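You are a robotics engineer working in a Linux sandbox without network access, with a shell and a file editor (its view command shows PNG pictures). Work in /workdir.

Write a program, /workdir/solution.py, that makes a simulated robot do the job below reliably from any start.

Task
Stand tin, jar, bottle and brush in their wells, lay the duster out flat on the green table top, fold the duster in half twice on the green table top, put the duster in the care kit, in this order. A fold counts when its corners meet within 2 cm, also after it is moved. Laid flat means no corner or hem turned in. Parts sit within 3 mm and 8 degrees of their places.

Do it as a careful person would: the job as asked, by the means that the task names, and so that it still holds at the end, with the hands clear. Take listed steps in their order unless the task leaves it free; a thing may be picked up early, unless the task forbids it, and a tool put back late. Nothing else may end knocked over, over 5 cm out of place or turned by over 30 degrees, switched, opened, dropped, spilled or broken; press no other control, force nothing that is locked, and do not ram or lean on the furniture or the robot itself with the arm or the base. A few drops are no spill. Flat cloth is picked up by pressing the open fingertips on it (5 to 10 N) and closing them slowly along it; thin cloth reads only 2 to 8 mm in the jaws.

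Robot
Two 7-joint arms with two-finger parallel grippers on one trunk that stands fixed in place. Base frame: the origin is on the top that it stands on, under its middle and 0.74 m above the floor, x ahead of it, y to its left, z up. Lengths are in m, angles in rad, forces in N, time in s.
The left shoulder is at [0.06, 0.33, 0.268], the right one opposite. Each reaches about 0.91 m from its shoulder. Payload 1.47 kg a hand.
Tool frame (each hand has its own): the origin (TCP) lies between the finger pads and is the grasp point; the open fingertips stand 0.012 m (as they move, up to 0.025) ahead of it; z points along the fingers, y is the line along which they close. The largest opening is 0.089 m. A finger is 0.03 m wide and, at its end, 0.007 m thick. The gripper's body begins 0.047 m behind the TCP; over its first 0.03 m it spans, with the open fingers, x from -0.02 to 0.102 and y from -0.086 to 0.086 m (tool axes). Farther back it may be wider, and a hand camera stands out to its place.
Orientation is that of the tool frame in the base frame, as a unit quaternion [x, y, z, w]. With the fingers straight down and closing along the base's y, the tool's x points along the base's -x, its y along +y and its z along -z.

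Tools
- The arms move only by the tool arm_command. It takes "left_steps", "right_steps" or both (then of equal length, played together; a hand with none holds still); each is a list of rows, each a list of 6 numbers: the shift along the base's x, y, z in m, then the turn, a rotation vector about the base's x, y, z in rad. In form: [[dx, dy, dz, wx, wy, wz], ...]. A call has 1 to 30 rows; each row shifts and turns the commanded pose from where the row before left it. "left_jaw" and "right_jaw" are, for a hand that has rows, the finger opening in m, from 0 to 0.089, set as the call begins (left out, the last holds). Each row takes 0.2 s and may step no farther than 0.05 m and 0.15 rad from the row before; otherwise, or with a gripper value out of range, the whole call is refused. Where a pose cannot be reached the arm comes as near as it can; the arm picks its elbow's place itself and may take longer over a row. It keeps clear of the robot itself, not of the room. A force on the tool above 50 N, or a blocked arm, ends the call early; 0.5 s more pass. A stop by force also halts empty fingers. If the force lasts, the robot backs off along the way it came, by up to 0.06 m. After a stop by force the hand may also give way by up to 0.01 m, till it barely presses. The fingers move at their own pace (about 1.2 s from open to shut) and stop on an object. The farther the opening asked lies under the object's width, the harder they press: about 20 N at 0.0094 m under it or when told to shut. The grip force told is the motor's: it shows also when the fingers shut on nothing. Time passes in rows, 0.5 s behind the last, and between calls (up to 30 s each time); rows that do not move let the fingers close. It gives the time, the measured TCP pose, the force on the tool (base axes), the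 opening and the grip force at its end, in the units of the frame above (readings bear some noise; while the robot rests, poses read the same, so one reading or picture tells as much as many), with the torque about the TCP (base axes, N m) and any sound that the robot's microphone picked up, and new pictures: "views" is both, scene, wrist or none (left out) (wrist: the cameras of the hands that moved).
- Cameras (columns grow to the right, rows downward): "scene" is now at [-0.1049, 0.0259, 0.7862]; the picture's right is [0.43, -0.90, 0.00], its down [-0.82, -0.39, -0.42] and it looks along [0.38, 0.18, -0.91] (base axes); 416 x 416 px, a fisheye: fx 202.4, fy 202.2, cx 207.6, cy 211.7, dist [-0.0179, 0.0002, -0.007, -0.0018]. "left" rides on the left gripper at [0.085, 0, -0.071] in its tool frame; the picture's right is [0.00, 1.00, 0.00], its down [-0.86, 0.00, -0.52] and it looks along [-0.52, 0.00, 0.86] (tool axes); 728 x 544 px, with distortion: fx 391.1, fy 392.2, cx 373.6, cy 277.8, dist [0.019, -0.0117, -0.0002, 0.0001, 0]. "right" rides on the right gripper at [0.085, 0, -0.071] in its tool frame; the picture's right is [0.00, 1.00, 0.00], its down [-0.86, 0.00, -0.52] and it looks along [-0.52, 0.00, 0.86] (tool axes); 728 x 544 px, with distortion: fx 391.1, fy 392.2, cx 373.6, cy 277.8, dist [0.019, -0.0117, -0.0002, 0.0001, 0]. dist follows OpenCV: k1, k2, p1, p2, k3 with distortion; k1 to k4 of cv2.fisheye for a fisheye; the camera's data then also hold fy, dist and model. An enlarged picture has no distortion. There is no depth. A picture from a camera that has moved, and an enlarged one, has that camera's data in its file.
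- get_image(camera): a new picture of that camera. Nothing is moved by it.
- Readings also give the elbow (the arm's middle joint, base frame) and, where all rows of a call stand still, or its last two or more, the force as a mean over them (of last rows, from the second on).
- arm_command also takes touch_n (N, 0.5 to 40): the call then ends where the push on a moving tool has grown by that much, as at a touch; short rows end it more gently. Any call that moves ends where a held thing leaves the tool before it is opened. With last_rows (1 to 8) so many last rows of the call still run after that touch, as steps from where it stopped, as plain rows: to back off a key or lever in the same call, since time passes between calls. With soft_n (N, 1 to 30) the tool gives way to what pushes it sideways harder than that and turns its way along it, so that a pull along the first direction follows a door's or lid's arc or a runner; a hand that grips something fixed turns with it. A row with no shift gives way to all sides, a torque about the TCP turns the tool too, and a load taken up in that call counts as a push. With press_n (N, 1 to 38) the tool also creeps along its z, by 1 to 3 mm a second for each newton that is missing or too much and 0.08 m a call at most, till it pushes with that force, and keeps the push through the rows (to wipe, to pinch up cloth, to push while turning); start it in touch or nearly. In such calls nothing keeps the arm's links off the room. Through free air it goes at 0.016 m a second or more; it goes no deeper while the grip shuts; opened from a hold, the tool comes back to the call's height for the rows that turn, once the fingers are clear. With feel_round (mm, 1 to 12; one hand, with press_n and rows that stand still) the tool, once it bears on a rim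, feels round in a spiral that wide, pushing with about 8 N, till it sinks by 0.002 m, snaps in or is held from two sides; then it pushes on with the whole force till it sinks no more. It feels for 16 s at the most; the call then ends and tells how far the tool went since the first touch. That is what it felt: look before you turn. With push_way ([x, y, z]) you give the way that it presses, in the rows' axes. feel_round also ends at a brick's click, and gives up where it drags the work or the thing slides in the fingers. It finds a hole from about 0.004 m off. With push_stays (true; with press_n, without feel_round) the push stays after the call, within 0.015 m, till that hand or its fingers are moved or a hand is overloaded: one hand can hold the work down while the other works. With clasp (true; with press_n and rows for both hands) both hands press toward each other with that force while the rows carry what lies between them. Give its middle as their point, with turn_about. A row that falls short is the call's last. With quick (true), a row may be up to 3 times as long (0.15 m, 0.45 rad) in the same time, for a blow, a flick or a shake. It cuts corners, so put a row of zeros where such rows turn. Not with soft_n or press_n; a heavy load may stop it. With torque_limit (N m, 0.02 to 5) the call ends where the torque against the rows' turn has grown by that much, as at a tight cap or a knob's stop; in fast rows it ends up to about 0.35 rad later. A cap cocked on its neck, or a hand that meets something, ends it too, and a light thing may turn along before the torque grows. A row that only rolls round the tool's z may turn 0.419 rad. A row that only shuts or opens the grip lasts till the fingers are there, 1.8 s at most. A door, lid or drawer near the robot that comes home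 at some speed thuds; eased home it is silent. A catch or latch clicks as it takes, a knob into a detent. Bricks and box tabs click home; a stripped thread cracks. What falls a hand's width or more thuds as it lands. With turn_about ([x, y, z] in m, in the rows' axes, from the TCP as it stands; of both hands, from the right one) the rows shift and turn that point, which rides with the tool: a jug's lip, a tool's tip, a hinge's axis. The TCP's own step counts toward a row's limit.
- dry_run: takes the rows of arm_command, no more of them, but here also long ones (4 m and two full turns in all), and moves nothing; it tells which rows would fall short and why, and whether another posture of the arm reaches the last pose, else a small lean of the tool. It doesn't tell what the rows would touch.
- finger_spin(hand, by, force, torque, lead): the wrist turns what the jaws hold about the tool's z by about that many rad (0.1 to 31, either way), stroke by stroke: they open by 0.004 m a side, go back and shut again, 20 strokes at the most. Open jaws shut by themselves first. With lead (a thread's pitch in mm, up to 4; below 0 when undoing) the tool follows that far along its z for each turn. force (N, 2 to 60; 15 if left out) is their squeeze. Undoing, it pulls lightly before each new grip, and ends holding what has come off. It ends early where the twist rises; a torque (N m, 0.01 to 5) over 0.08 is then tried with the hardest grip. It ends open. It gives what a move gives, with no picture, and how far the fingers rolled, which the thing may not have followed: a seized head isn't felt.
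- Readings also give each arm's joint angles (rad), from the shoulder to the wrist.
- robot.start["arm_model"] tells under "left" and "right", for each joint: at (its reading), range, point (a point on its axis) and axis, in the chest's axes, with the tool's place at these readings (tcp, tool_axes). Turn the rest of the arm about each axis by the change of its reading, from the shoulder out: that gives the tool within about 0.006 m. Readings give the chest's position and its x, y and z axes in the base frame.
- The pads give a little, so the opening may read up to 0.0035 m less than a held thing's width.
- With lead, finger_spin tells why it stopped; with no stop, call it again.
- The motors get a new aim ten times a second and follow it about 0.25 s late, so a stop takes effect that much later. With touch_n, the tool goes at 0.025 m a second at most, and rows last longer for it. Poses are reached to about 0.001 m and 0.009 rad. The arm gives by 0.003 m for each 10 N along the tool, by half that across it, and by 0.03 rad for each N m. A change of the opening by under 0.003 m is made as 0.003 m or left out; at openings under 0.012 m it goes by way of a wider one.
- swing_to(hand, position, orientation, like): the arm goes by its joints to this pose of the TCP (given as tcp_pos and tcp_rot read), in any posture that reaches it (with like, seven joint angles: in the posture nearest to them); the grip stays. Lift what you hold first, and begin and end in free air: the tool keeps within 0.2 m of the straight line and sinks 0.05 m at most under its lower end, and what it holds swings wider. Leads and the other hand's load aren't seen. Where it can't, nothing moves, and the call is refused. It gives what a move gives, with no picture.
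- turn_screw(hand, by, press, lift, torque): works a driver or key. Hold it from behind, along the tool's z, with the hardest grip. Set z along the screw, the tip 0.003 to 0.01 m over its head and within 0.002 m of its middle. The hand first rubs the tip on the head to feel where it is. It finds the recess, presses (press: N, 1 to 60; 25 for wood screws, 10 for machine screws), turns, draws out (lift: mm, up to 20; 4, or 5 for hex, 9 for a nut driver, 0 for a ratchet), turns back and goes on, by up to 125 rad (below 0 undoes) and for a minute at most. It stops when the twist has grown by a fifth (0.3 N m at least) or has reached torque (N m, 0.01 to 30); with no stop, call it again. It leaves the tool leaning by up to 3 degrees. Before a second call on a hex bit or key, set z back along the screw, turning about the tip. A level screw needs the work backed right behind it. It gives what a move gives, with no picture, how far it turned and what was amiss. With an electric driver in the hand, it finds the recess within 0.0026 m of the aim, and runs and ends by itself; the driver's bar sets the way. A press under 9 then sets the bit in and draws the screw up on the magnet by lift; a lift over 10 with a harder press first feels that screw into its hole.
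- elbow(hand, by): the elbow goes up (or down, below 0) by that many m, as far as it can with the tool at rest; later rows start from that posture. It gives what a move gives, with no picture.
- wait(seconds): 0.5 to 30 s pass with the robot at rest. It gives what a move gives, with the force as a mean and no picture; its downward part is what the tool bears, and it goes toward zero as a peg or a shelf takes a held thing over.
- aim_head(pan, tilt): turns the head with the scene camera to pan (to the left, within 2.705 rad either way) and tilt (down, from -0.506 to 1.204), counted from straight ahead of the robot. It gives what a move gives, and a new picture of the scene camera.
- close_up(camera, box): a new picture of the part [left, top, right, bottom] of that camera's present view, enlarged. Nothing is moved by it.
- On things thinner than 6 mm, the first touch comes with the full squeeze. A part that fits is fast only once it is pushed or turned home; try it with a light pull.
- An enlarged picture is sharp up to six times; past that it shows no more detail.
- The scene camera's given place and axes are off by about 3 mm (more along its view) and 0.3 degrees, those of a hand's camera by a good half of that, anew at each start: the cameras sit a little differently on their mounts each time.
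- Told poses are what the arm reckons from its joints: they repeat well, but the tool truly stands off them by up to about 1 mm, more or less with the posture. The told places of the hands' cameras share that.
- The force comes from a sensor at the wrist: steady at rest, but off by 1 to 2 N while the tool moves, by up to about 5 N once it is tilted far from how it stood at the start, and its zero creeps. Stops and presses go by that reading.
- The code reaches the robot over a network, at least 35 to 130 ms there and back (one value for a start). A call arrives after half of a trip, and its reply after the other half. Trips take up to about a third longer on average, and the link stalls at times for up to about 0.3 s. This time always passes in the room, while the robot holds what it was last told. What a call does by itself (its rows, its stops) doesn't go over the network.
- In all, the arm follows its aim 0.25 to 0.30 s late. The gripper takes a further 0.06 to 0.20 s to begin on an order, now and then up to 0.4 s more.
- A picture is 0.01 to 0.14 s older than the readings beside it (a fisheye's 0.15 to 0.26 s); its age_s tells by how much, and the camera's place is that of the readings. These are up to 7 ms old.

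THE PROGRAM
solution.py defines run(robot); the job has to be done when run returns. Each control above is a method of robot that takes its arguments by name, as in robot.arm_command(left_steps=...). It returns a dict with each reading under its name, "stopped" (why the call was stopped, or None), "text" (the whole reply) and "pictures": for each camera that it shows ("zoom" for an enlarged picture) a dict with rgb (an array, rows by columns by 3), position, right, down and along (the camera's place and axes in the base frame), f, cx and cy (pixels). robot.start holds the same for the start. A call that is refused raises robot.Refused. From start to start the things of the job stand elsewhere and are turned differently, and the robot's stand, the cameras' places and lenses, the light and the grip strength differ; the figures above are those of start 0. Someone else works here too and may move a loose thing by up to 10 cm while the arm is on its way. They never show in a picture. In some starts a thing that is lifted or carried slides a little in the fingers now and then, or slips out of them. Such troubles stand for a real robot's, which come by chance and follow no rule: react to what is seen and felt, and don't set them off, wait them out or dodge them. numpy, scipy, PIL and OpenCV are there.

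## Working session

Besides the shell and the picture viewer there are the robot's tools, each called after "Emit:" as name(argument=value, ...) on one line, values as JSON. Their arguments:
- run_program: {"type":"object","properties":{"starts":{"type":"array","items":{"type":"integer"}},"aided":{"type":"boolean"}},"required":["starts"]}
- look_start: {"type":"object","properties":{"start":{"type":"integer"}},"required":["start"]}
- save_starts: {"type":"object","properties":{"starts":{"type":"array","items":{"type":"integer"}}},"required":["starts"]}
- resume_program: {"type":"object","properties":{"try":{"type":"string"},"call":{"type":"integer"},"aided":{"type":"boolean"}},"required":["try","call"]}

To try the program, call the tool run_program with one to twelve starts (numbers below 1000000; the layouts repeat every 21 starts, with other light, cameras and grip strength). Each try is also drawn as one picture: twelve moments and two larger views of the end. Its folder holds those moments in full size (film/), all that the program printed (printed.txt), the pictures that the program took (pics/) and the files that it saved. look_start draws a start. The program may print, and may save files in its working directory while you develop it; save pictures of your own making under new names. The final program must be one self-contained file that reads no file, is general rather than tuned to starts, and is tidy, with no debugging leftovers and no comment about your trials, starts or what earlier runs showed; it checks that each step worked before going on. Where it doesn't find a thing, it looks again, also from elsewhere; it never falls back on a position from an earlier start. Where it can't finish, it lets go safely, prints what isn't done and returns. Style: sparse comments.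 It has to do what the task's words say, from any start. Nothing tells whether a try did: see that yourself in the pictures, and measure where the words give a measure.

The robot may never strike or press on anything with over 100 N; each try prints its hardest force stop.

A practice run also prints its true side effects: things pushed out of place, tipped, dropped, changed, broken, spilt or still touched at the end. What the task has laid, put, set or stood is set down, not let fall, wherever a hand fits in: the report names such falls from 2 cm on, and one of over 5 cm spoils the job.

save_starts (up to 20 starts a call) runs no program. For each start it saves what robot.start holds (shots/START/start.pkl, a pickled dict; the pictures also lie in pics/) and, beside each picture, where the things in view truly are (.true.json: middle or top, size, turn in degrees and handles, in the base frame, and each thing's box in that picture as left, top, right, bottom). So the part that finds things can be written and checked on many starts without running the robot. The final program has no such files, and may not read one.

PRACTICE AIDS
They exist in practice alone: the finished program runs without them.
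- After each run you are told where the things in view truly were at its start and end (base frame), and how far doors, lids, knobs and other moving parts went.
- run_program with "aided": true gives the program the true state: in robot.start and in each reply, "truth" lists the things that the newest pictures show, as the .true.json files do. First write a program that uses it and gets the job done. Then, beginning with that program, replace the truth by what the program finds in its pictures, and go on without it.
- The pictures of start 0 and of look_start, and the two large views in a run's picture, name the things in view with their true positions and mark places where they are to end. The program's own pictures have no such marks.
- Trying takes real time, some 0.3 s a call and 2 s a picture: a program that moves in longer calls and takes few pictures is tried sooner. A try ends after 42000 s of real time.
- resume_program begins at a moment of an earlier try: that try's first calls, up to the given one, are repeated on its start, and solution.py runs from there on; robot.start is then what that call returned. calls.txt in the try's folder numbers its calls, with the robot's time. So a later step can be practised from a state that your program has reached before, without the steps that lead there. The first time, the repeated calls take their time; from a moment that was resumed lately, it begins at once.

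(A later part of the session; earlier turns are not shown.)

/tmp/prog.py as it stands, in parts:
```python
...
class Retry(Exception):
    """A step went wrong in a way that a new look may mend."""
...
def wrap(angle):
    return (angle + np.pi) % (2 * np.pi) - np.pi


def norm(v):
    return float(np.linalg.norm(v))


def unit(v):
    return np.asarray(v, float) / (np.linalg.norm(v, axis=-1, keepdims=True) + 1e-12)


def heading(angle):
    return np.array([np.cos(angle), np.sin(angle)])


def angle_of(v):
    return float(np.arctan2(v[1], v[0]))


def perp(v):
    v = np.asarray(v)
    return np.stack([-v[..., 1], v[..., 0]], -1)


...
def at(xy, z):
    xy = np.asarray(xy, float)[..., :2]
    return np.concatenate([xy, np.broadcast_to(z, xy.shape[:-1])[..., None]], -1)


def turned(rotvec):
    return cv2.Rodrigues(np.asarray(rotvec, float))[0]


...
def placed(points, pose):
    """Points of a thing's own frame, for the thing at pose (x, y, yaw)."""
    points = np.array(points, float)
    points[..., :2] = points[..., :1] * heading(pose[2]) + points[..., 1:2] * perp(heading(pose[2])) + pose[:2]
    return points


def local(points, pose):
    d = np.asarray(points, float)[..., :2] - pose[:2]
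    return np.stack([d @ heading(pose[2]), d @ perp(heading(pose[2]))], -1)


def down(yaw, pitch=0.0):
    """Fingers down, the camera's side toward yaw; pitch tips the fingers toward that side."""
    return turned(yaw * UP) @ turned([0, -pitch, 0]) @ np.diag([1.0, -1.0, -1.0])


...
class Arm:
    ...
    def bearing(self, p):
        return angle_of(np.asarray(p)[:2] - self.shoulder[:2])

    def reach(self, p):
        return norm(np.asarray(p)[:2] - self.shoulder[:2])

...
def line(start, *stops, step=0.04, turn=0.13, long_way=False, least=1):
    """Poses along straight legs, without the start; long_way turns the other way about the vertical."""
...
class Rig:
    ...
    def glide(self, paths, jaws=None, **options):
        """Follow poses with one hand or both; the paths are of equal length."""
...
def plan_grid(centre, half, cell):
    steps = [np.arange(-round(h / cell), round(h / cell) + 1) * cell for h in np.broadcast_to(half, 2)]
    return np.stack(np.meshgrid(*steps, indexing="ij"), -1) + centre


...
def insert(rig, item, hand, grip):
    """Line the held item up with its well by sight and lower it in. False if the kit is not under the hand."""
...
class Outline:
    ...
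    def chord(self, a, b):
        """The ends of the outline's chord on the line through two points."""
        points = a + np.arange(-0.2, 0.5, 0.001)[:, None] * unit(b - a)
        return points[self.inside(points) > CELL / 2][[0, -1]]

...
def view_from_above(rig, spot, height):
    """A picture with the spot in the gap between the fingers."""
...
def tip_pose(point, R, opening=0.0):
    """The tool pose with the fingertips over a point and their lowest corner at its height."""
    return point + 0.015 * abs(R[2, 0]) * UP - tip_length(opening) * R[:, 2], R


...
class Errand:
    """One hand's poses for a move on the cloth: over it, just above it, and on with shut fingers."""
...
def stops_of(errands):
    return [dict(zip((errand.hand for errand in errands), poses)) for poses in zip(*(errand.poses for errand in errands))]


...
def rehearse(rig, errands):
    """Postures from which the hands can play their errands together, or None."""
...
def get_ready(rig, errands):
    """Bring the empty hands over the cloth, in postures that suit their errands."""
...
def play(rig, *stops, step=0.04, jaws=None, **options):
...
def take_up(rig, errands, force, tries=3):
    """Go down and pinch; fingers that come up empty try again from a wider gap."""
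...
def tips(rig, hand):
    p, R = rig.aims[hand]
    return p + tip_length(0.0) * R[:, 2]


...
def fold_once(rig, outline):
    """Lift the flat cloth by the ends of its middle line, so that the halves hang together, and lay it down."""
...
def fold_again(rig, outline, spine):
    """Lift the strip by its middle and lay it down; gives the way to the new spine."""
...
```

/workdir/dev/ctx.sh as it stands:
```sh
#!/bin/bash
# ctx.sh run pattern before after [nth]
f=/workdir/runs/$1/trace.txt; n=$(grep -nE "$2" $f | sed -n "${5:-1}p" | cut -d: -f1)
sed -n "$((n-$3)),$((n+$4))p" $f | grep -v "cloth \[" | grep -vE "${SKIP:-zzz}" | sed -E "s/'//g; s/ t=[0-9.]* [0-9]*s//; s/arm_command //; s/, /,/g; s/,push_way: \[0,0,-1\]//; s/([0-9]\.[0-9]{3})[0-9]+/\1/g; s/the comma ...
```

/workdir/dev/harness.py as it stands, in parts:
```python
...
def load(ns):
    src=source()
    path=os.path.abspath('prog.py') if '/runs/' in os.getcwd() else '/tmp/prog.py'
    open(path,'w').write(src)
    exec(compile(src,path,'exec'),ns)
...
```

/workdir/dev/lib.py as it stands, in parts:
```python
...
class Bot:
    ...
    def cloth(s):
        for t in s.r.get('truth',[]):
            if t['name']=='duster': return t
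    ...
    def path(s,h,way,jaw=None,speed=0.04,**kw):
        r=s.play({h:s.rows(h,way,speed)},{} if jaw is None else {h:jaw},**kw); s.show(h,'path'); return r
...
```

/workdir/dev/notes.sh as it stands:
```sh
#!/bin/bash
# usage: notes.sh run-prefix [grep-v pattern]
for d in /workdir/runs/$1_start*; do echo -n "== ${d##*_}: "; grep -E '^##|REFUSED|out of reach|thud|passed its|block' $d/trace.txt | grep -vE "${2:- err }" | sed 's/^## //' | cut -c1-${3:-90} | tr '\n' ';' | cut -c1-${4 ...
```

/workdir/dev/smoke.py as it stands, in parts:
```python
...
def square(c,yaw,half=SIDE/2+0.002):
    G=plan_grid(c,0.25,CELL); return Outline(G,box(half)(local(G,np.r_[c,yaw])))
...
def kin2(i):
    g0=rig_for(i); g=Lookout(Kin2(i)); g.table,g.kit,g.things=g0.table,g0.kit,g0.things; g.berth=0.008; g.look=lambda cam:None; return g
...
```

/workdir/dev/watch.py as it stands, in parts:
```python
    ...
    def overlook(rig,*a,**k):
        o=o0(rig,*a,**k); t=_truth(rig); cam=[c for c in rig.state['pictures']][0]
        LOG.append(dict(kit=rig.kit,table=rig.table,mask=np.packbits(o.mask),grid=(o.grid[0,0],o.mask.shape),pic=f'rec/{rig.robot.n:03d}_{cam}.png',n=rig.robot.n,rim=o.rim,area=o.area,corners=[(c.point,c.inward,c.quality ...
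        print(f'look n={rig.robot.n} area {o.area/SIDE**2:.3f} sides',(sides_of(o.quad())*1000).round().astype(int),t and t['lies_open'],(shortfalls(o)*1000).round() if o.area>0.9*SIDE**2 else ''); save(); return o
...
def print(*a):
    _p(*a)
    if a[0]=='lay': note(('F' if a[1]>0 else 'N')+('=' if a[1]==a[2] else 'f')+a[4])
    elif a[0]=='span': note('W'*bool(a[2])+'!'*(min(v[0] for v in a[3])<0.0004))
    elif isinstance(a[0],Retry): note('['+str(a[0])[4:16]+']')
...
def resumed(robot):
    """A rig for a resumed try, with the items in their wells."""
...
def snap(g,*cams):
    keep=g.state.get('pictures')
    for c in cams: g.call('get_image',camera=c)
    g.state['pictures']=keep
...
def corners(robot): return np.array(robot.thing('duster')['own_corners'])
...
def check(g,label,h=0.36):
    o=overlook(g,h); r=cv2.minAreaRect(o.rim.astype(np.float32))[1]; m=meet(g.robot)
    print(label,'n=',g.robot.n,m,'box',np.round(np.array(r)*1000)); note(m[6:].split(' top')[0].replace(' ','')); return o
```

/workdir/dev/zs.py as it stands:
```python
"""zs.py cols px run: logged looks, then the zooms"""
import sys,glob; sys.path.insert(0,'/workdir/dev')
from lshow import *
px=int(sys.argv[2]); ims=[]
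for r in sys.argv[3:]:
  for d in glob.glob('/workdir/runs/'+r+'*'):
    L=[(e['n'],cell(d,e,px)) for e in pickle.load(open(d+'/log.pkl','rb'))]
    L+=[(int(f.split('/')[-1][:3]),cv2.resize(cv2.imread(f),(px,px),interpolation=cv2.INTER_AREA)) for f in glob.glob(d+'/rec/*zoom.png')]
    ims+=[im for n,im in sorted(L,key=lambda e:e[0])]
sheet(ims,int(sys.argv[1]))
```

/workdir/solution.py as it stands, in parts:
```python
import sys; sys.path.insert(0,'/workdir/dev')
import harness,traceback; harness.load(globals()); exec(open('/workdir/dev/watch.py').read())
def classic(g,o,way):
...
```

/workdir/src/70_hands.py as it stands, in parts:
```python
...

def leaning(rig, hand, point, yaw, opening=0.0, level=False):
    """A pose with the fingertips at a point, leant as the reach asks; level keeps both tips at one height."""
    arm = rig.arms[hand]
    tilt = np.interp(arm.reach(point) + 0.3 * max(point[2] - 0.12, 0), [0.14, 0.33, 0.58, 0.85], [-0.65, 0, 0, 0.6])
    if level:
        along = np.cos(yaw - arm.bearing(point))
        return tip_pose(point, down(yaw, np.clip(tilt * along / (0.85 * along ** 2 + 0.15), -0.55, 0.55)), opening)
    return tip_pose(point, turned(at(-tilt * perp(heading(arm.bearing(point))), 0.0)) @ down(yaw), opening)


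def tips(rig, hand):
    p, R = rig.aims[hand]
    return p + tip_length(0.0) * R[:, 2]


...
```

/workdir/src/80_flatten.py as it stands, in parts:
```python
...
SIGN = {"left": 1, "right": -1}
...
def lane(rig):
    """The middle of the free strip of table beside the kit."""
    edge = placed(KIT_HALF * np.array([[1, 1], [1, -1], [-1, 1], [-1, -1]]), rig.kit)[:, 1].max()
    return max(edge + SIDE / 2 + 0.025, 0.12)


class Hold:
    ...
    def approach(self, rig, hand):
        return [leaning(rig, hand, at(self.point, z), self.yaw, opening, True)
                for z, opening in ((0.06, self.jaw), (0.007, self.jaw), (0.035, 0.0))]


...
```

Emit:
resume_program(try="058_start4", call=323, aided=true)

```text
start 4: the program ran to its end; ended at 611 s after 30 calls; force stops 0; side effects: none; picture: runs/066_start4/film.png
truly, at the start (base frame, m): care kit middle [0.46, -0.238, 0.015], turned 89.0 degrees; horsehair brush middle [0.238, -0.107, 0.018], turned 162.0 degrees; balm tin middle [0.263, -0.349, 0.014], turned -115.0 degrees; wax jar middle [0.166, -0.18, 0.021], turned 34.0 degrees; lotion bottle middle [0.327, 0.007, 0.042], turned 154.0 degrees; duster middle [0.32, 0.21, 0.016], its own corners [[0.358, 0.094, 0.001], [0.325, 0.194, 0.001], [0.223, 0.299, 0.001], [0.392, 0.233, 0.001]], 25% lying open; green table top top [0.25, 0.012, 0.0], turned 0.0 degrees; care kit top [0.461, -0.188, 0.005], turned 89.0 degrees
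truly, at the end (base frame, m): care kit middle [0.46, -0.238, 0.015], turned 89.0 degrees; horsehair brush middle [0.457, -0.337, 0.03], turned 179.0 degrees; balm tin middle [0.521, -0.327, 0.026], turned -112.0 degrees; wax jar middle [0.395, -0.314, 0.033], turned -23.0 degrees; lotion bottle middle [0.392, -0.36, 0.054], turned 11.0 degrees; duster middle [0.307, 0.126, 0.003], its own corners [[0.228, 0.0, 0.004], [0.282, 0.282, 0.001], [0.261, 0.263, 0.006], [0.27, -0.011, 0.003]], 47% lying open; green table top top [0.25, 0.012, 0.0], turned 0.0 degrees; care kit top [0.461, -0.188, 0.005], turned 89.0 degrees
```

```bash
cd /workdir; dev/notes.sh 066 "zzz" 200 1500; python dev/zs.py 3 300 066
```

```text
== start4: look n=2 area 1.025 sides [289 282 289 282] 0.98 [-0. 11.  1.  2.];[[0.246, -0.019, 0.004], [0.244, 0.266, 0.001], [0.531, 0.28, 0.001], [0.538, -0.005, 0.001]];pinched n= 13 [0.0, 0.002];pinched n= 20 [0.0027];[[0.25, -0.004, 0.005], [0.282, 0.282, 0.001], [0.268, 0.258, 0.023], [0.283, -0.009, 0.006]];look n=30 area 0.476 sides [264 133 298 146] 0.47 ;F1 n= 30 pairs [43, 29] all 293 top 0.016 box [307. 147.];[[0.228, 0.0, 0.004], [0.282, 0.282, 0.001], [0.261, 0.263, 0.006], [0.27, -0.011, 0.003]];
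```

View /workdir/viz/m.png

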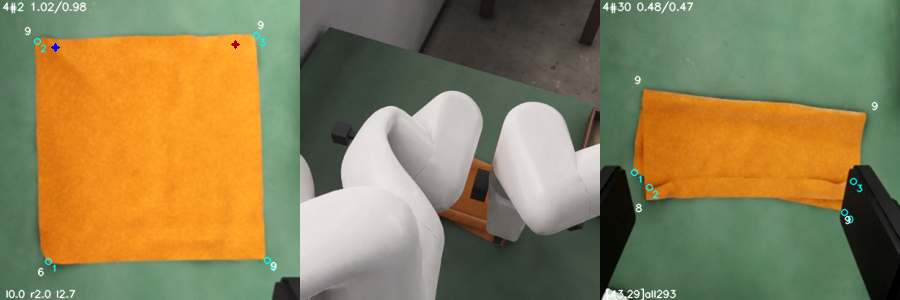

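```bash
cd /workdir && cat >> dev/watch.py <<'E'
def stage(g,label,hands):
    snap(g,'scene'); p=np.mean([tips(g,h) for h in hands],0)
    print(label,np.round(p*1000).astype(int).tolist(),str(np.round((corners(g.robot)-at(p,0))*1000).astype(int).tolist()).replace(' ',''),'\n##')
def stepwise():
    def run_ridge(rig,errands,outline,force):
        if not get_ready(rig,errands): return False
        hands=[e.hand for e in errands]; stage(rig,'over',hands)
        take_up(rig,errands,force,tries=2); stage(rig,'pinch',hands)
        for k,s in enumerate(stops_of(errands)[3:-1]):
            play(rig,s,step=0.02); stage(rig,f's{k}',hands)
        return True
    globals()['run_ridge']=run_ridge
E
cat > dev/x2.py <<'E'
import sys; sys.path.insert(0,'/workdir/dev')
import harness,traceback; harness.load(globals()); exec(open('/workdir/dev/watch.py').read()); stepwise()
def run(robot):
    robot,g=resumed(robot); g.berth=0.008
    try:
        o=overlook(g); s=fold_once(g,o)
        o=check(g,'F1'); s=fold_again(g,o,s)
        o=check(g,'F2')
    except Exception: print('CRASH',traceback.format_exc()[-400:].replace('\n',' '))
E
cp dev/x2.py solution.py
```

```text
(no output)
```

Emit:
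resume_program(try="058_start4", call=323, aided=true)

```text
start 4: the program ran to its end; ended at 637 s after 59 calls; force stops 0; side effects: none; picture: runs/067_start4/film.png
truly, at the start (base frame, m): care kit middle [0.46, -0.238, 0.015], turned 89.0 degrees; horsehair brush middle [0.238, -0.107, 0.018], turned 162.0 degrees; balm tin middle [0.263, -0.349, 0.014], turned -115.0 degrees; wax jar middle [0.166, -0.18, 0.021], turned 34.0 degrees; lotion bottle middle [0.327, 0.007, 0.042], turned 154.0 degrees; duster middle [0.32, 0.21, 0.016], its own corners [[0.358, 0.094, 0.001], [0.325, 0.194, 0.001], [0.223, 0.299, 0.001], [0.392, 0.233, 0.001]], 25% lying open; green table top top [0.25, 0.012, 0.0], turned 0.0 degrees; care kit top [0.461, -0.188, 0.005], turned 89.0 degrees
truly, at the end (base frame, m): care kit middle [0.46, -0.238, 0.015], turned 89.0 degrees; horsehair brush middle [0.457, -0.337, 0.03], turned 179.0 degrees; balm tin middle [0.521, -0.327, 0.026], turned -112.0 degrees; wax jar middle [0.395, -0.314, 0.033], turned -23.0 degrees; lotion bottle middle [0.392, -0.36, 0.054], turned 11.0 degrees; duster middle [0.4, 0.096, 0.009], its own corners [[0.32, 0.135, 0.001], [0.329, 0.157, 0.001], [0.385, 0.173, 0.001], [0.332, 0.146, 0.003]], 25% lying open; green table top top [0.25, 0.012, 0.0], turned 0.0 degrees; care kit top [0.461, -0.188, 0.005], turned 89.0 degrees
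```

Emit:
resume_program(try="061_start5", call=172, aided=true)

```text
start 5: the program ran to its end; ended at 379 s after 57 calls; force stops 0; side effects: none; picture: runs/068_start5/film.png
truly, at the start (base frame, m): care kit middle [0.451, -0.152, 0.015], turned 96.0 degrees; horsehair brush middle [0.203, -0.195, 0.018], turned -158.0 degrees; balm tin middle [0.214, 0.024, 0.014], turned 112.0 degrees; wax jar middle [0.287, -0.357, 0.021], turned 123.0 degrees; lotion bottle middle [0.178, -0.054, 0.042], turned 41.0 degrees; duster middle [0.343, 0.28, 0.02], its own corners [[0.384, 0.165, 0.001], [0.379, 0.273, 0.003], [0.252, 0.386, 0.001], [0.374, 0.253, 0.051]], 19% lying open; green table top top [0.25, 0.062, 0.0], turned 0.0 degrees; care kit top [0.446, -0.101, 0.005], turned 96.0 degrees
truly, at the end (base frame, m): care kit middle [0.451, -0.151, 0.015], turned 96.0 degrees; horsehair brush middle [0.46, -0.249, 0.03], turned -174.0 degrees; balm tin middle [0.522, -0.231, 0.026], turned 52.0 degrees; wax jar middle [0.395, -0.234, 0.033], turned 135.0 degrees; lotion bottle middle [0.398, -0.28, 0.054], turned 70.0 degrees; duster middle [0.406, 0.17, 0.008], its own corners [[0.336, 0.223, 0.005], [0.347, 0.225, 0.001], [0.359, 0.251, 0.001], [0.355, 0.258, 0.017]], 28% lying open; green table top top [0.25, 0.062, 0.0], turned 0.0 degrees; care kit top [0.446, -0.101, 0.005], turned 96.0 degrees
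```

```bash
cd /workdir; grep -h '^## .' runs/067*/trace.txt runs/068*/trace.txt | grep -v look | cut -c4-
```

```text
over [390, 135, 60] [[-144,-154,4],[-146,131,1],[141,145,1],[148,-140,1]] 
pinched n= 12 [0.002, 0.002]
pinch [390, 135, 2] [[-126,-153,4],[-127,134,1],[125,147,1],[132,-142,1]] 
s0 [389, 134, 38] [[-117,-149,5],[-116,134,1],[117,146,1],[122,-141,1]] 
s1 [390, 135, 155] [[-9,-150,23],[-4,133,26],[5,142,20],[-4,-141,24]] 
s2 [285, 120, 158] [[-1,-146,22],[10,139,37],[22,150,33],[3,-137,23]] 
s3 [325, 120, 112] [[-25,-148,1],[-14,134,10],[2,140,1],[-24,-127,1]] 
s4 [435, 120, 8] [[-132,-148,4],[-120,127,1],[-72,142,1],[-128,-138,1]] 
s5 [450, 120, 8] [[-132,-149,5],[-123,128,1],[-72,140,1],[-129,-141,1]] 
F1 n= 29 pairs [9, 51] all 295 top 0.017 box [147. 297.]
over [385, 116, 50] [[-67,-145,5],[-58,132,1],[-8,144,1],[-64,-137,1]] 
pinched n= 41 [0.0027]
pinch [386, 115, 2] [[-64,-105,7],[-59,88,1],[-9,108,1],[-62,-101,1]] 
s0 [385, 118, 38] [[-64,-95,6],[-66,83,1],[-7,95,1],[-62,-90,1]] 
s1 [385, 116, 135] [[-53,-56,43],[-53,17,39],[-12,-8,22],[-47,-47,42]] 
s2 [391, 225, 135] [[-56,-54,42],[-51,7,37],[-12,-10,21],[-49,-46,41]] 
s3 [393, 185, 90] [[-48,-46,1],[-48,37,3],[-11,22,1],[-42,-29,1]] 
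s4 [396, 95, 8] [[-76,56,1],[-61,88,1],[-10,106,1],[-63,66,2]] 
s5 [397, 80, 8] [[-77,57,1],[-62,89,1],[-10,106,1],[-64,66,2]] 
F2 n= 59 pairs [16, 58] all 75 top 0.039 box [153. 162.]
over [364, 188, 60] [[-131,153,4],[-160,-130,1],[134,-154,9],[154,131,1]] 
pinched n= 12 [0.0022, 0.0022]
pinch [365, 188, 2] [[-114,156,3],[-142,-133,1],[117,-153,10],[137,135,1]] 
s0 [363, 188, 38] [[-104,153,3],[-132,-133,1],[107,-150,10],[125,134,1]] 
s1 [364, 188, 155] [[-8,145,26],[-22,-141,21],[-9,-143,21],[-3,138,30]] 
s2 [290, 180, 156] [[-21,147,34],[-19,-139,22],[-5,-142,22],[-16,142,35]] 
s3 [330, 180, 111] [[-20,148,3],[-28,-142,1],[-21,-142,1],[-12,146,3]] 
s4 [440, 180, 8] [[-127,144,13],[-133,-144,1],[-127,-144,1],[-121,142,10]] 
s5 [455, 180, 8] [[-127,142,15],[-131,-147,1],[-127,-147,1],[-122,141,11]] 
F1 n= 29 pairs [6, 4] all 288 top 0.016 box [150. 303.]
over [386, 179, 49] [[-58,143,15],[-63,-145,2],[-59,-145,1],[-54,142,11]] 
pinched n= 39 [0.0101]
pinch [387, 179, 3] [[-62,105,15],[-63,-108,3],[-60,-109,1],[-58,104,12]] 
s0 [385, 179, 40] [[-62,93,15],[-62,-96,2],[-58,-99,1],[-57,93,12]] 
s1 [385, 179, 135] [[-45,9,16],[-47,-28,26],[-46,-9,7],[-47,16,11]] 
s2 [395, 284, 135] [[-47,8,17],[-46,-28,27],[-46,-11,8],[-47,13,10]] 
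s3 [395, 244, 90] [[-61,52,1],[-52,3,1],[-43,24,1],[-50,46,1]] 
s4 [396, 154, 8] [[-59,111,9],[-48,88,1],[-42,116,1],[-49,124,15]] 
s5 [396, 139, 8] [[-58,112,9],[-48,88,1],[-41,116,1],[-48,125,15]] 
F2 n= 57 pairs [12, 18] all 42 top 0.037 box [154. 186.]
```

```bash
cd /workdir && nproc && cat > /tmp/t3.py <<'E'
exec(open('/workdir/dev/smoke.py').read().split("if __name__")[0])
def pair(g,c,yaw,span,z,opening):
    P={h:c+SIGN[h]*span/2*heading(yaw) for h in HANDS}; Y={'left':yaw,'right':yaw+np.pi}; pit={}
    for h in HANDS:
        arm=g.arms[h]; tilt=np.interp(arm.reach(P[h])+0.3*max(z-0.12,0),[0.14,0.33,0.58,0.85],[-0.65,0,0,0.6]); al=np.cos(Y[h]-arm.bearing(P[h]))
        pit[h]=np.clip(tilt*al/(0.85*al**2+0.15),-0.55,0.55)
    ex=max(0,sum(pit.values())+0.2)
    return {h:tip_pose(at(P[h],z),down(Y[h],pit[h]-ex/2),opening) for h in HANDS}
import multiprocessing as mp
def job(a):
    y,deg=a; g=kin2(4); g.kit=np.array([0.45,-0.5,1.57]); g.things={}; row=''
    for x in np.arange(0.25,0.53,0.04):
        S=[pair(g,np.array([x,y]),np.radians(90+deg),0.11,z,o) for z,o in((0.06,0.04),(0.008,0.04),(0.16,0))]
        E=[Errand(g,h,[s[h] for s in S],0.04,True) for h in HANDS]
        row+='#' if rehearse(g,E) else 'lr'[bool(E[0].postures)] if not all(e.postures for e in E) else '.'
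    return row
D=(-90,-70,-50,-30,0,30,50,70,90); Y=(0.06,0.12,0.17,0.22)
R=mp.Pool().map(job,[(y,d) for y in Y for d in D])
print('     ',*[f'{d:7d}' for d in D])
for k,y in enumerate(Y): print(f'{y:5.2f}',*R[k*len(D):(k+1)*len(D)])
E
time python /tmp/t3.py
```

```text
2
          -90     -70     -50     -30       0      30      50      70      90
 0.06 ........ r....... ######## ######## ######## ######## l####### ll###### ######ll
 0.12 ........ ........ ####.... ######## ######## l####### l####### lll##### l#llll##
 0.17 ........ ........ ........ ######## ######## ######## l####### ll###### #llll###
 0.22 ........ ........ ........ ..###### l####### l####### l######r l###l#rr lllll#rr
real	0m30.563s
user	0m52.939s
sys	0m0.479s
```

```bash
cd /workdir && cp src/85_fold.py dev/old_fold.txt && cat > src/85_fold.py <<'E'
# ---------------------------------------------------------------- folding and packing

INSET = 0.018
# Ways of the fingertips that lay hanging cloth down, as (distance before the end, height).
LANDING = ((0.2, 0.16), (0.2, 0.142), (0.12, 0.115), (0.01, 0.011), (0, 0.009))
OVER_RIM = ((0.185, 0.175), (0.185, 0.11), (0.11, 0.085), (0.01, 0.018), (0, 0.016))


class Sling:
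    """Two hands that pinch the cloth up at the ends of a line and carry it, hanging from that line."""

    def __init__(self, rig, left, right, top):
        self.rig, self.top, self.jaw = rig, top, 0.04
        self.centre, self.span, self.yaw = (left + right) / 2, norm(left - right) - 2 * INSET, angle_of(left - right)

    def stop(self, centre, yaw, z, opening=0.0):
        outs = {hand: SIGN[hand] * heading(yaw) for hand in HANDS}
        points = {hand: at(centre + self.span / 2 * out, z) for hand, out in outs.items()}
        pitches = {hand: pitch_for(self.rig, hand, points[hand], angle_of(out)) for hand, out in outs.items()}
        apart = max(0.0, sum(pitches.values()) + 5 * (0.15 - self.span)) / 2
        return {hand: tip_pose(points[hand], down(angle_of(out), pitches[hand] - apart), opening) for hand, out in outs.items()}

    def errands(self, end, way, landing, clear=0.16):
        yaw, start = angle_of(perp(way) * np.sign(way[0])), end - landing[0][0] * way
        turn = wrap(yaw - self.yaw)
        stops = [self.stop(self.centre, self.yaw, z, opening)
                 for z, opening in ((0.06, self.jaw), (self.top, self.jaw), (0.04, 0.0), (clear, 0.0))]
        stops += [self.stop(self.centre + t * (start - self.centre), self.yaw + t * turn, clear)
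                  for t in np.linspace(0, 1, 2 + int(abs(turn) / 0.4))[1:]]
        stops += [self.stop(end - t * way, yaw, z) for t, z in landing + ((-0.025, 0.03),)]
        return [Errand(self.rig, hand, [stop[hand] for stop in stops], self.jaw, True) for hand in HANDS]


def slings(rig, ends, top):
    ends = sorted(ends, key=lambda point: -point[1])
    return [Sling(rig, *ends[::order], top) for order in (1, -1) if order > 0 or abs(unit(ends[0] - ends[1])[1]) < 0.6]


def midlines(outline):
    """The two lines that halve the outline, each by its ends."""
    quad = outline.quad()
    middles = (quad + np.roll(quad, -1, 0)) / 2
    return [outline.chord(middles[k], middles[k + 2]) for k in (0, 1)]


def tip_over(rig, way):
    """Open the fingers and tip the ridge that they held over, the way they went."""
    sweep = ((0, 0), (0, 0), (0.006, 0.002), (0.012, 0.005), (0.018, 0.01), (0.024, 0.02), (0.025, 0.05), (0.025, 0.1))
    rig.glide({hand: [(rig.aims[hand][0] + at(t * way, z), rig.aims[hand][1]) for t, z in sweep] for hand in HANDS},
              {hand: 0.03 for hand in HANDS})


def hang_and_lay(rig, errands, outline, way):
    """False if the hands cannot get at the cloth."""
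    if not get_ready(rig, errands):
        return False
    check_unmoved(rig, HANDS[:1], outline)
    take_up(rig, errands, 5, tries=2)
    if play(rig, *stops_of(errands)[3:-1], step=0.02)["stopped"]:
        raise Retry("the duster slipped from the fingers")
    tip_over(rig, way)
    return True


def fold_once(rig, outline):
    """Lift the flat cloth by the ends of its middle line, so that the halves hang together, and lay it down."""
    lines = sorted(midlines(outline), key=lambda ends: abs(ends[0, 0] - ends[1, 0]))
    for ends, (slant, sense) in itertools.product(lines, ((-0.45, -1), (-0.45, 1), (-0.25, -1), (-0.25, 1), (0, 1))):
        way = sense * heading(slant)
        end = np.array([rig.table[1] - 0.17, lane(rig) + 0.015]) + 0.065 * way
        if any(hang_and_lay(rig, sling.errands(end, way, LANDING), outline, way) for sling in slings(rig, ends, 0.008)):
            return way
    raise Retry("the hands cannot get at the duster's middle line")


def fold_again(rig, outline):
    """The same across the strip; gives the way to the new spine."""
    ends = min(midlines(outline), key=lambda ends: norm(ends[0] - ends[1]))
    for sling, sense in itertools.product(slings(rig, ends, 0.011), (1, -1)):
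        way = np.array([sense, 0.0])
        if hang_and_lay(rig, sling.errands(np.array([0.42 + 0.07 * sense, lane(rig) - 0.04]), way, LANDING), outline, way):
            return way
    raise Retry("the hands cannot get at the middle of the strip")


def pack(rig, outline, spine):
    """Lift the folded cloth by its spine and draw it in over the tray's rim."""
    ends = max(midlines(outline), key=lambda ends: abs(unit(ends[1] - ends[0]) @ spine))
    back, front = sorted(ends, key=lambda point: point @ spine)
    ahead = unit(front - back)
    ends = outline.chord(front - 0.03 * ahead - 0.05 * perp(ahead), front - 0.03 * ahead) + 0.014 * ahead
    for sling, sense in itertools.product(slings(rig, ends, 0.014), (1, -1)):
        way = sense * perp(heading(rig.kit[2])) * np.sign(perp(heading(rig.kit[2]))[0])
        if hang_and_lay(rig, sling.errands(placed(TRAY, rig.kit) + 0.062 * way, way, OVER_RIM, 0.2), outline, way):
            return
    raise Retry("the hands cannot take the duster to the kit")
E
python - <<'E'
def sub(f,a,b):
    s=open(f).read(); assert s.count(a)==1,(f,a,s.count(a)); open(f,'w').write(s.replace(a,b))
s=open('/workdir/src/70_hands.py').read()
a=s.index('def leaning'); b=s.index('def tips')
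s=s[:a]+'''def tilt_for(rig, hand, point):
    """How far the fingers should lean away from the shoulder, for the arm to reach this point."""
    return np.interp(rig.arms[hand].reach(point) + 0.3 * max(point[2] - 0.12, 0), [0.14, 0.33, 0.58, 0.85], [-0.65, 0, 0, 0.6])


def pitch_for(rig, hand, point, yaw):
    """As much of that lean as keeps both fingertips at one height."""
    along = np.cos(yaw - rig.arms[hand].bearing(point))
    return np.clip(tilt_for(rig, hand, point) * along / (0.85 * along ** 2 + 0.15), -0.55, 0.55)


def leaning(rig, hand, point, yaw):
    axis = -perp(heading(rig.arms[hand].bearing(point)))
    return tip_pose(point, turned(at(tilt_for(rig, hand, point) * axis, 0.0)) @ down(yaw))


'''+s[b:]
open('/workdir/src/70_hands.py','w').write(s)
sub('/workdir/src/80_flatten.py','''        return [leaning(rig, hand, at(self.point, z), self.yaw, opening, True)
                for z, opening in ((0.06, self.jaw), (0.007, self.jaw), (0.035, 0.0))]
''','''        R = down(self.yaw, pitch_for(rig, hand, at(self.point, 0.0), self.yaw))
        return [tip_pose(at(self.point, z), R, opening) for z, opening in ((0.06, self.jaw), (0.007, self.jaw), (0.035, 0.0))]
''')
s=open('/workdir/dev/watch.py').read()
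s=s[:s.index('def stepwise')]+'''def stepwise():
    def hang_and_lay(rig,errands,outline,way):
        if not get_ready(rig,errands): return False
        take_up(rig,errands,5,tries=2); stage(rig,'pinch',HANDS); S=stops_of(errands)
        play(rig,*S[3:-5],step=0.02); stage(rig,'hang',HANDS)
        play(rig,*S[-5:-3],step=0.02); stage(rig,'touch',HANDS)
        play(rig,*S[-3:-1],step=0.02); stage(rig,'end',HANDS)
        tip_over(rig,way); return True
    globals()['hang_and_lay']=hang_and_lay
'''
open('/workdir/dev/watch.py','w').write(s)
E
sed -i 's/s=fold_again(g,o,s)/s=fold_again(g,o)/' dev/fold.py; sed 's/watch.py.).read())$/&; stepwise()/' dev/fold.py > dev/x2.py; cp dev/x2.py solution.py
cat > /tmp/t2.py <<'E'
exec(open('/workdir/dev/smoke.py').read().split("if __name__")[0])
def rect(c,yaw,half):
    G=plan_grid(c,0.25,CELL); return Outline(G,box(half)(local(G,np.r_[c,yaw])))
check_unmoved=lambda *a:None
def job(i):
    g=kin2(i); t=time.time(); out=f'{i} {lane(g):.3f} '
    def mid(): return np.mean([tips(g,h)[:2] for h in HANDS],0)
    try:
        s=fold_once(g,square([g.table[1]-0.19,lane(g)],0.2*(i%3-1))); c=mid()-0.085*s; out+=f'{s.round(2)} '; view_from_above(g,c,0.36)
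        s2=fold_again(g,rect(c,angle_of(s),np.array([0.073,0.145]))); c=mid()-0.085*s2; out+=f'{s2.round(1)} '; view_from_above(g,c,0.36)
        pack(g,rect(c,angle_of(s2),np.array([0.073,0.073])),s2); out+=f'{(mid()-placed(TRAY,g.kit)).round(2)}'
    except Retry as e: out+=str(e)
    return out+f' {time.time()-t:.1f}'
import multiprocessing as mp
print('\n'.join(mp.Pool().map(job,range(21))))
E
python /tmp/t2.py
```

```text
0 0.120 [-0.9   0.43] [1. 0.] [0.09 0.  ] 4.9
1 0.132 [-0.9   0.43] [1. 0.] [0.09 0.  ] 5.5
2 0.120 [-0.9   0.43] [1. 0.] [ 0.09 -0.  ] 5.3
3 0.120 [-0.9   0.43] [-1.  0.] [ 0.09 -0.  ] 5.1
4 0.120 [-0.9   0.43] [1. 0.] [ 0.09 -0.  ] 5.1
5 0.180 [-0.9   0.43] [-1.  0.] [0.09 0.01] 5.3
6 0.120 [-0.9   0.43] [1. 0.] [ 0.09 -0.  ] 5.1
7 0.121 [-0.9   0.43] [-1.  0.] [-0.09  0.01] 5.5
8 0.180 [-0.9   0.43] the hands cannot get at the middle of the strip 2.7
9 0.120 [-0.9   0.43] [1. 0.] [ 0.09 -0.01] 4.8
10 0.120 [-0.9   0.43] [1. 0.] [-0.09  0.01] 5.4
11 0.120 [-0.9   0.43] [-1.  0.] [ 0.09 -0.  ] 5.4
12 0.157 [-0.9   0.43] [1. 0.] [0.09 0.01] 5.1
13 0.120 [-0.9   0.43] [-1.  0.] [0.09 0.  ] 5.2
14 0.120 [-0.9   0.43] [-1.  0.] [0.09 0.  ] 5.1
15 0.120 [-0.9   0.43] [1. 0.] [0.09 0.01] 5.2
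16 0.140 [-0.9   0.43] [1. 0.] [ 0.09 -0.01] 5.1
17 0.120 [-0.9   0.43] [1. 0.] [0.09 0.  ] 5.0
18 0.134 [-0.9   0.43] [1. 0.] [0.09 0.  ] 4.7
19 0.217 [-0.9   0.43] the hands cannot get at the middle of the strip 2.8
20 0.120 [-0.9   0.43] [1. 0.] [0.09 0.  ] 5.0
```

Emit:
resume_program(try="058_start4", call=323, aided=true)

```text
start 4: the program ran to its end; ended at 705 s after 73 calls; force stops 0; side effects: none; picture: runs/069_start4/film.png
truly, at the start (base frame, m): care kit middle [0.46, -0.238, 0.015], turned 89.0 degrees; horsehair brush middle [0.238, -0.107, 0.018], turned 162.0 degrees; balm tin middle [0.263, -0.349, 0.014], turned -115.0 degrees; wax jar middle [0.166, -0.18, 0.021], turned 34.0 degrees; lotion bottle middle [0.327, 0.007, 0.042], turned 154.0 degrees; duster middle [0.32, 0.21, 0.016], its own corners [[0.358, 0.094, 0.001], [0.325, 0.194, 0.001], [0.223, 0.299, 0.001], [0.392, 0.233, 0.001]], 25% lying open; green table top top [0.25, 0.012, 0.0], turned 0.0 degrees; care kit top [0.461, -0.188, 0.005], turned 89.0 degrees
truly, at the end (base frame, m): care kit middle [0.471, -0.238, 0.015], turned 88.0 degrees; horsehair brush middle [0.466, -0.336, 0.03], turned 177.0 degrees; balm tin middle [0.529, -0.327, 0.026], turned -113.0 degrees; wax jar middle [0.404, -0.312, 0.033], turned -24.0 degrees; lotion bottle middle [0.4, -0.358, 0.054], turned 10.0 degrees; duster middle [0.476, -0.181, 0.011], its own corners [[0.383, -0.212, 0.01], [0.381, -0.202, 0.006], [0.431, -0.274, 0.007], [0.423, -0.259, 0.006]], 28% lying open; green table top top [0.25, 0.012, 0.0], turned 0.0 degrees; care kit top [0.473, -0.187, 0.005], turned 88.0 degrees
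```

Emit:
resume_program(try="061_start5", call=172, aided=true)

```text
start 5: the program ran to its end; ended at 402 s after 42 calls; force stops 0; side effects: care cloth is still touched; picture: runs/070_start5/film.png
truly, at the start (base frame, m): care kit middle [0.451, -0.152, 0.015], turned 96.0 degrees; horsehair brush middle [0.203, -0.195, 0.018], turned -158.0 degrees; balm tin middle [0.214, 0.024, 0.014], turned 112.0 degrees; wax jar middle [0.287, -0.357, 0.021], turned 123.0 degrees; lotion bottle middle [0.178, -0.054, 0.042], turned 41.0 degrees; duster middle [0.343, 0.28, 0.02], its own corners [[0.384, 0.165, 0.001], [0.379, 0.273, 0.003], [0.252, 0.386, 0.001], [0.374, 0.253, 0.051]], 19% lying open; green table top top [0.25, 0.062, 0.0], turned 0.0 degrees; care kit top [0.446, -0.101, 0.005], turned 96.0 degrees
truly, at the end (base frame, m): care kit middle [0.451, -0.151, 0.015], turned 96.0 degrees; horsehair brush middle [0.46, -0.249, 0.03], turned -174.0 degrees; wax jar middle [0.395, -0.234, 0.033], turned 135.0 degrees; lotion bottle middle [0.398, -0.28, 0.054], turned 70.0 degrees; duster middle [0.419, 0.198, 0.005], its own corners [[0.528, 0.297, 0.001], [0.414, 0.045, 0.001], [0.427, 0.05, 0.009], [0.533, 0.281, 0.001]], 46% lying open; green table top top [0.25, 0.062, 0.0], turned 0.0 degrees; care kit top [0.446, -0.101, 0.005], turned 96.0 degrees
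```

```bash
cd /workdir; grep -hE '^## .|^      > [^s]' runs/069*/trace.txt runs/070*/trace.txt | grep -v look | cut -c4-200; python dev/lshow.py 3 330 069:1: 070:1:
```

```text
pinched n= 11 [0.002, 0.002]
pinch [390, 134, 2] [[-126,-152,4],[-127,135,1],[126,148,1],[132,-142,1]] 
hang [541, 76, 159] [[-83,-126,26],[50,125,31],[69,125,25],[-74,-120,26]] 
touch [469, 111, 114] [[-37,-148,1],[91,100,12],[108,102,10],[-21,-150,1]] 
end [361, 163, 9] [[47,-191,1],[163,67,9],[180,72,9],[56,-188,1]] 
F1 n= 24 pairs [9, 17] all 294 top 0.016 box [300. 150.]
pinched n= 36 [0.0031, 0.002]
pinch [420, 138, 3] [[-7,-153,1],[95,89,4],[115,89,4],[6,-144,1]] 
hang [289, 79, 160] [[25,-25,1],[29,-23,13],[15,-71,27],[9,-59,32]] 
touch [370, 80, 116] [[-59,-29,4],[-48,-27,5],[-26,-78,1],[-52,-50,1]] 
end [490, 80, 10] [[-154,-29,1],[-138,-20,1],[-115,-80,4],[-130,-63,1]] 
F2 n= 49 pairs [17, 23] all 65 top 0.028 box [169. 163.]
pinched n= 60 [0.0031, 0.0027]
pinch [491, 85, 5] [[-142,-51,1],[-129,-36,1],[-98,-92,2],[-111,-75,1]] 
hang [338, -183, 173] [[-12,-18,10],[5,-13,22],[-15,-81,58],[-9,-68,53]] 
touch [414, -185, 86] [[-107,-22,6],[-82,-14,7],[-71,-84,3],[-76,-50,1]] 
end [524, -187, 17] [[-153,-27,10],[-155,-18,6],[-102,-89,7],[-110,-74,6]] 
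PK n= 73 pairs [11, 17] all 88 top 0.037 box [190. 166.]
pinched n= 11 [0.0022, 0.0022]
pinch [365, 189, 2] [[-114,154,3],[-141,-135,1],[117,-155,9],[136,133,1]] 
hang [547, 136, 159] [[40,139,32],[-83,-118,25],[-72,-126,25],[43,131,36]] 
touch [475, 171, 115] [[86,121,1],[-24,-148,1],[-18,-151,1],[98,110,1]] 
end [366, 223, 9] [[173,78,1],[53,-186,1],[56,-188,10],[177,72,1]] 
F1 n= 22 pairs [7, 10] all 291 top 0.014 box [303. 150.]
pinched n= 40 [0.0029, 0.0022]
pinch [423, 197, 3] [[107,101,1],[-4,-152,1],[6,-148,9],[111,86,1]] 
   > left hand out of reach, approached as far as the arm can: row 1 (row 1: the arm would meet the robot's body; short by 0.006 m and 0.0 rad)
CRASH y(rig, sling.errands(np.array([0.42 + 0.07 * sense, lane(rig) - 0.04]), way, LANDING), outline, way):        ~~~~~~~~~~~~^^^^^^^^^^^^^^^^^^^^^^^^^^^^^^^^^^^^^^^^^^^^^^^^^^^^^^^^^^^^^^^^^^^^^^
```

View /workdir/viz/m.png

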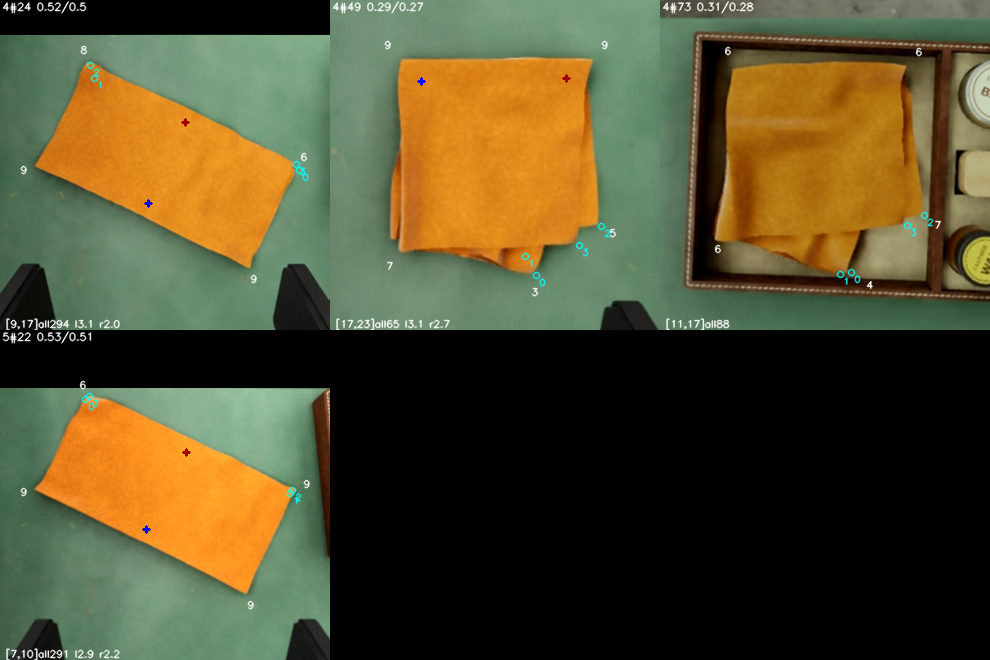

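```bash
cd /workdir && W=230 dev/ctx.sh 070_start5 'CRASH' 44 0 | grep -v '^ *qr' | cut -c1-200; grep -o 'Retry.*\|Error.*' runs/070_start5/trace.txt; grep -n "passed its\|leant\|F=\[[^]]*[1-9][0-9]\.[0-9]" runs/069_start4/trace.txt | cut -c1-260 | tail -5
```

```text
 ql [-0.742,-1.009,0.972,2.707,0.965,1.168,2.239]
[27] swing_to {} L n=0 p=[0.368,0.223,0.169] F=[0.3,-0.1,-0.3] o=0.039/0.0
 ql [-0.749,-1.004,0.974,2.7,0.963,1.168,2.241]
[28] {left_jaw: 0.04} L n=1 p=[0.368,0.223,0.170] F=[0.3,-0.2,-0.3] o=0.039/0.1
 ql [-0.747,-1.005,0.972,2.7,0.96,1.171,2.243]
[29] {} L n=23 p=[0.412,0.257,0.251] F=[0.1,-0.2,-0.5] o=0.039/0.0
 ql [-0.466,-0.469,0.574,2.346,0.269,1.211,-0.239]
[30] {left_jaw: 0.04} L n=25 p=[0.368,0.223,0.170] F=[0.3,0.1,-0.2] o=0.039/0.0
 ql [-0.789,-1.061,0.995,2.697,1.004,1.22,2.217]
[31] swing_to {} R n=0 p=[0.471,0.050,0.169] F=[-0.8,-0.3,-0.1] o=0.029/0.1
[32] {right_jaw: 0.04} R n=1 p=[0.471,0.050,0.169] F=[-0.8,-0.3,-0.2] o=0.04/0.0
[33] {left_jaw: 0.04,right_jaw: 0.04} L n=4 p=[0.368,0.223,0.085] F=[0.2,0.0,-0.3] o=0.039/0.0 R n=4 p=[0.471,0.170,0.085] F=[-0.3,0.0,0.2] o=0.04/0.1
 ql [-0.86,-0.958,1.302,2.78,1.272,0.991,2.112]
[34] {touch_n: 6} L n=5 p=[0.368,0.223,0.037] F=[0.3,0.0,-0.2] o=0.039/0.2 R n=5 p=[0.471,0.170,0.034] F=[-0.4,-0.1,-0.1] o=0.04/0.1
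 ql [-0.997,-1.037,1.545,2.772,1.525,1.004,1.997]
[35] {press_n: 5.0} L n=5 p=[0.368,0.223,0.027] F=[-0.3,0.2,2.0] o=0.04/0.2 R n=5 p=[0.472,0.171,0.025] F=[-0.8,-0.7,5.9] o=0.040/0.9
 ql [-1.023,-1.031,1.592,2.766,1.566,0.986,1.976]
[36] {press_n: 5.0} L n=5 p=[0.368,0.223,0.027] F=[-0.7,0.0,5.0] o=0.04/0.9 R n=5 p=[0.472,0.171,0.025] F=[-0.9,-0.8,4.9] o=0.040/0.4
 ql [-1.023,-1.033,1.592,2.766,1.566,0.984,1.977]
[37] {left_jaw: 0.005,right_jaw: 0.005,press_n: 5.0} L n=5 p=[0.369,0.223,0.028] F=[-0.5,0.0,5.4] o=0.004/5.0 R n=5 p=[0.472,0.171,0.026] F=[-1.5,-0.5,5.7] o=0.004/0.1
 ql [-1.025,-1.031,1.59,2.763,1.557,0.986,1.981]
[38] {left_jaw: 0.0,right_jaw: 0.0,press_n: 5.0} L n=4 p=[0.369,0.223,0.028] F=[-0.2,-1.0,5.3] o=0.003/3.1 R n=4 p=[0.472,0.171,0.026] F=[-1.3,-0.2,5.6] o=0.002/27.8
 ql [-1.023,-1.03,1.59,2.765,1.559,0.984,1.977]
[39] {left_jaw: 0.007,press_n: 5.0} L n=5 p=[0.369,0.223,0.028] F=[0.6,0.6,5.1] o=0.007/0.0
 ql [-1.021,-1.03,1.59,2.765,1.559,0.983,1.979]
[40] {left_jaw: 0.0,press_n: 5.0} L n=4 p=[0.369,0.223,0.028] F=[0.0,0.0,4.7] o=0.002/22.5
 ql [-1.023,-1.031,1.592,2.763,1.56,0.981,1.979]
## pinched n= 40 [0.002,0.002]
[41 t=None 183s] get_image {camera: scene}
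## pinch [423,197,3] [[107,101,1],[-4,-152,1],[6,-148,9],[111,86,1]] 
##
[42] {} L n=22 p=[0.368,0.223,0.039] F=[0.0,0.0,-0.4] o=0.002/22.7 R n=22 p=[0.470,0.170,0.042] F=[-0.7,0.1,0.3] o=0.002/27.8
 > left hand out of reach,approached as far as the arm can: row 1 (row 1: the arm would meet the robots body; short by 0.006 m and 0.0 rad)
 ql [-0.99,-1.028,1.538,2.772,1.511,0.995,2.002]
## CRASH y(rig,sling.errands(np.array([0.42 + 0.07 * sense,lane(rig) - 0.04]),way,LANDING),outline,way):        ~~~~~~~~~~~~^^^^^^^^^^^^^^^^^^^^^^^^^^^^^^^^^^^^^^^^^^^^^^^^^^^^^^^^^^^^^^^^^^^^^^^^^^^^
Retry("an arm fell short") <run_path>.Retry: an arm fell short 
```

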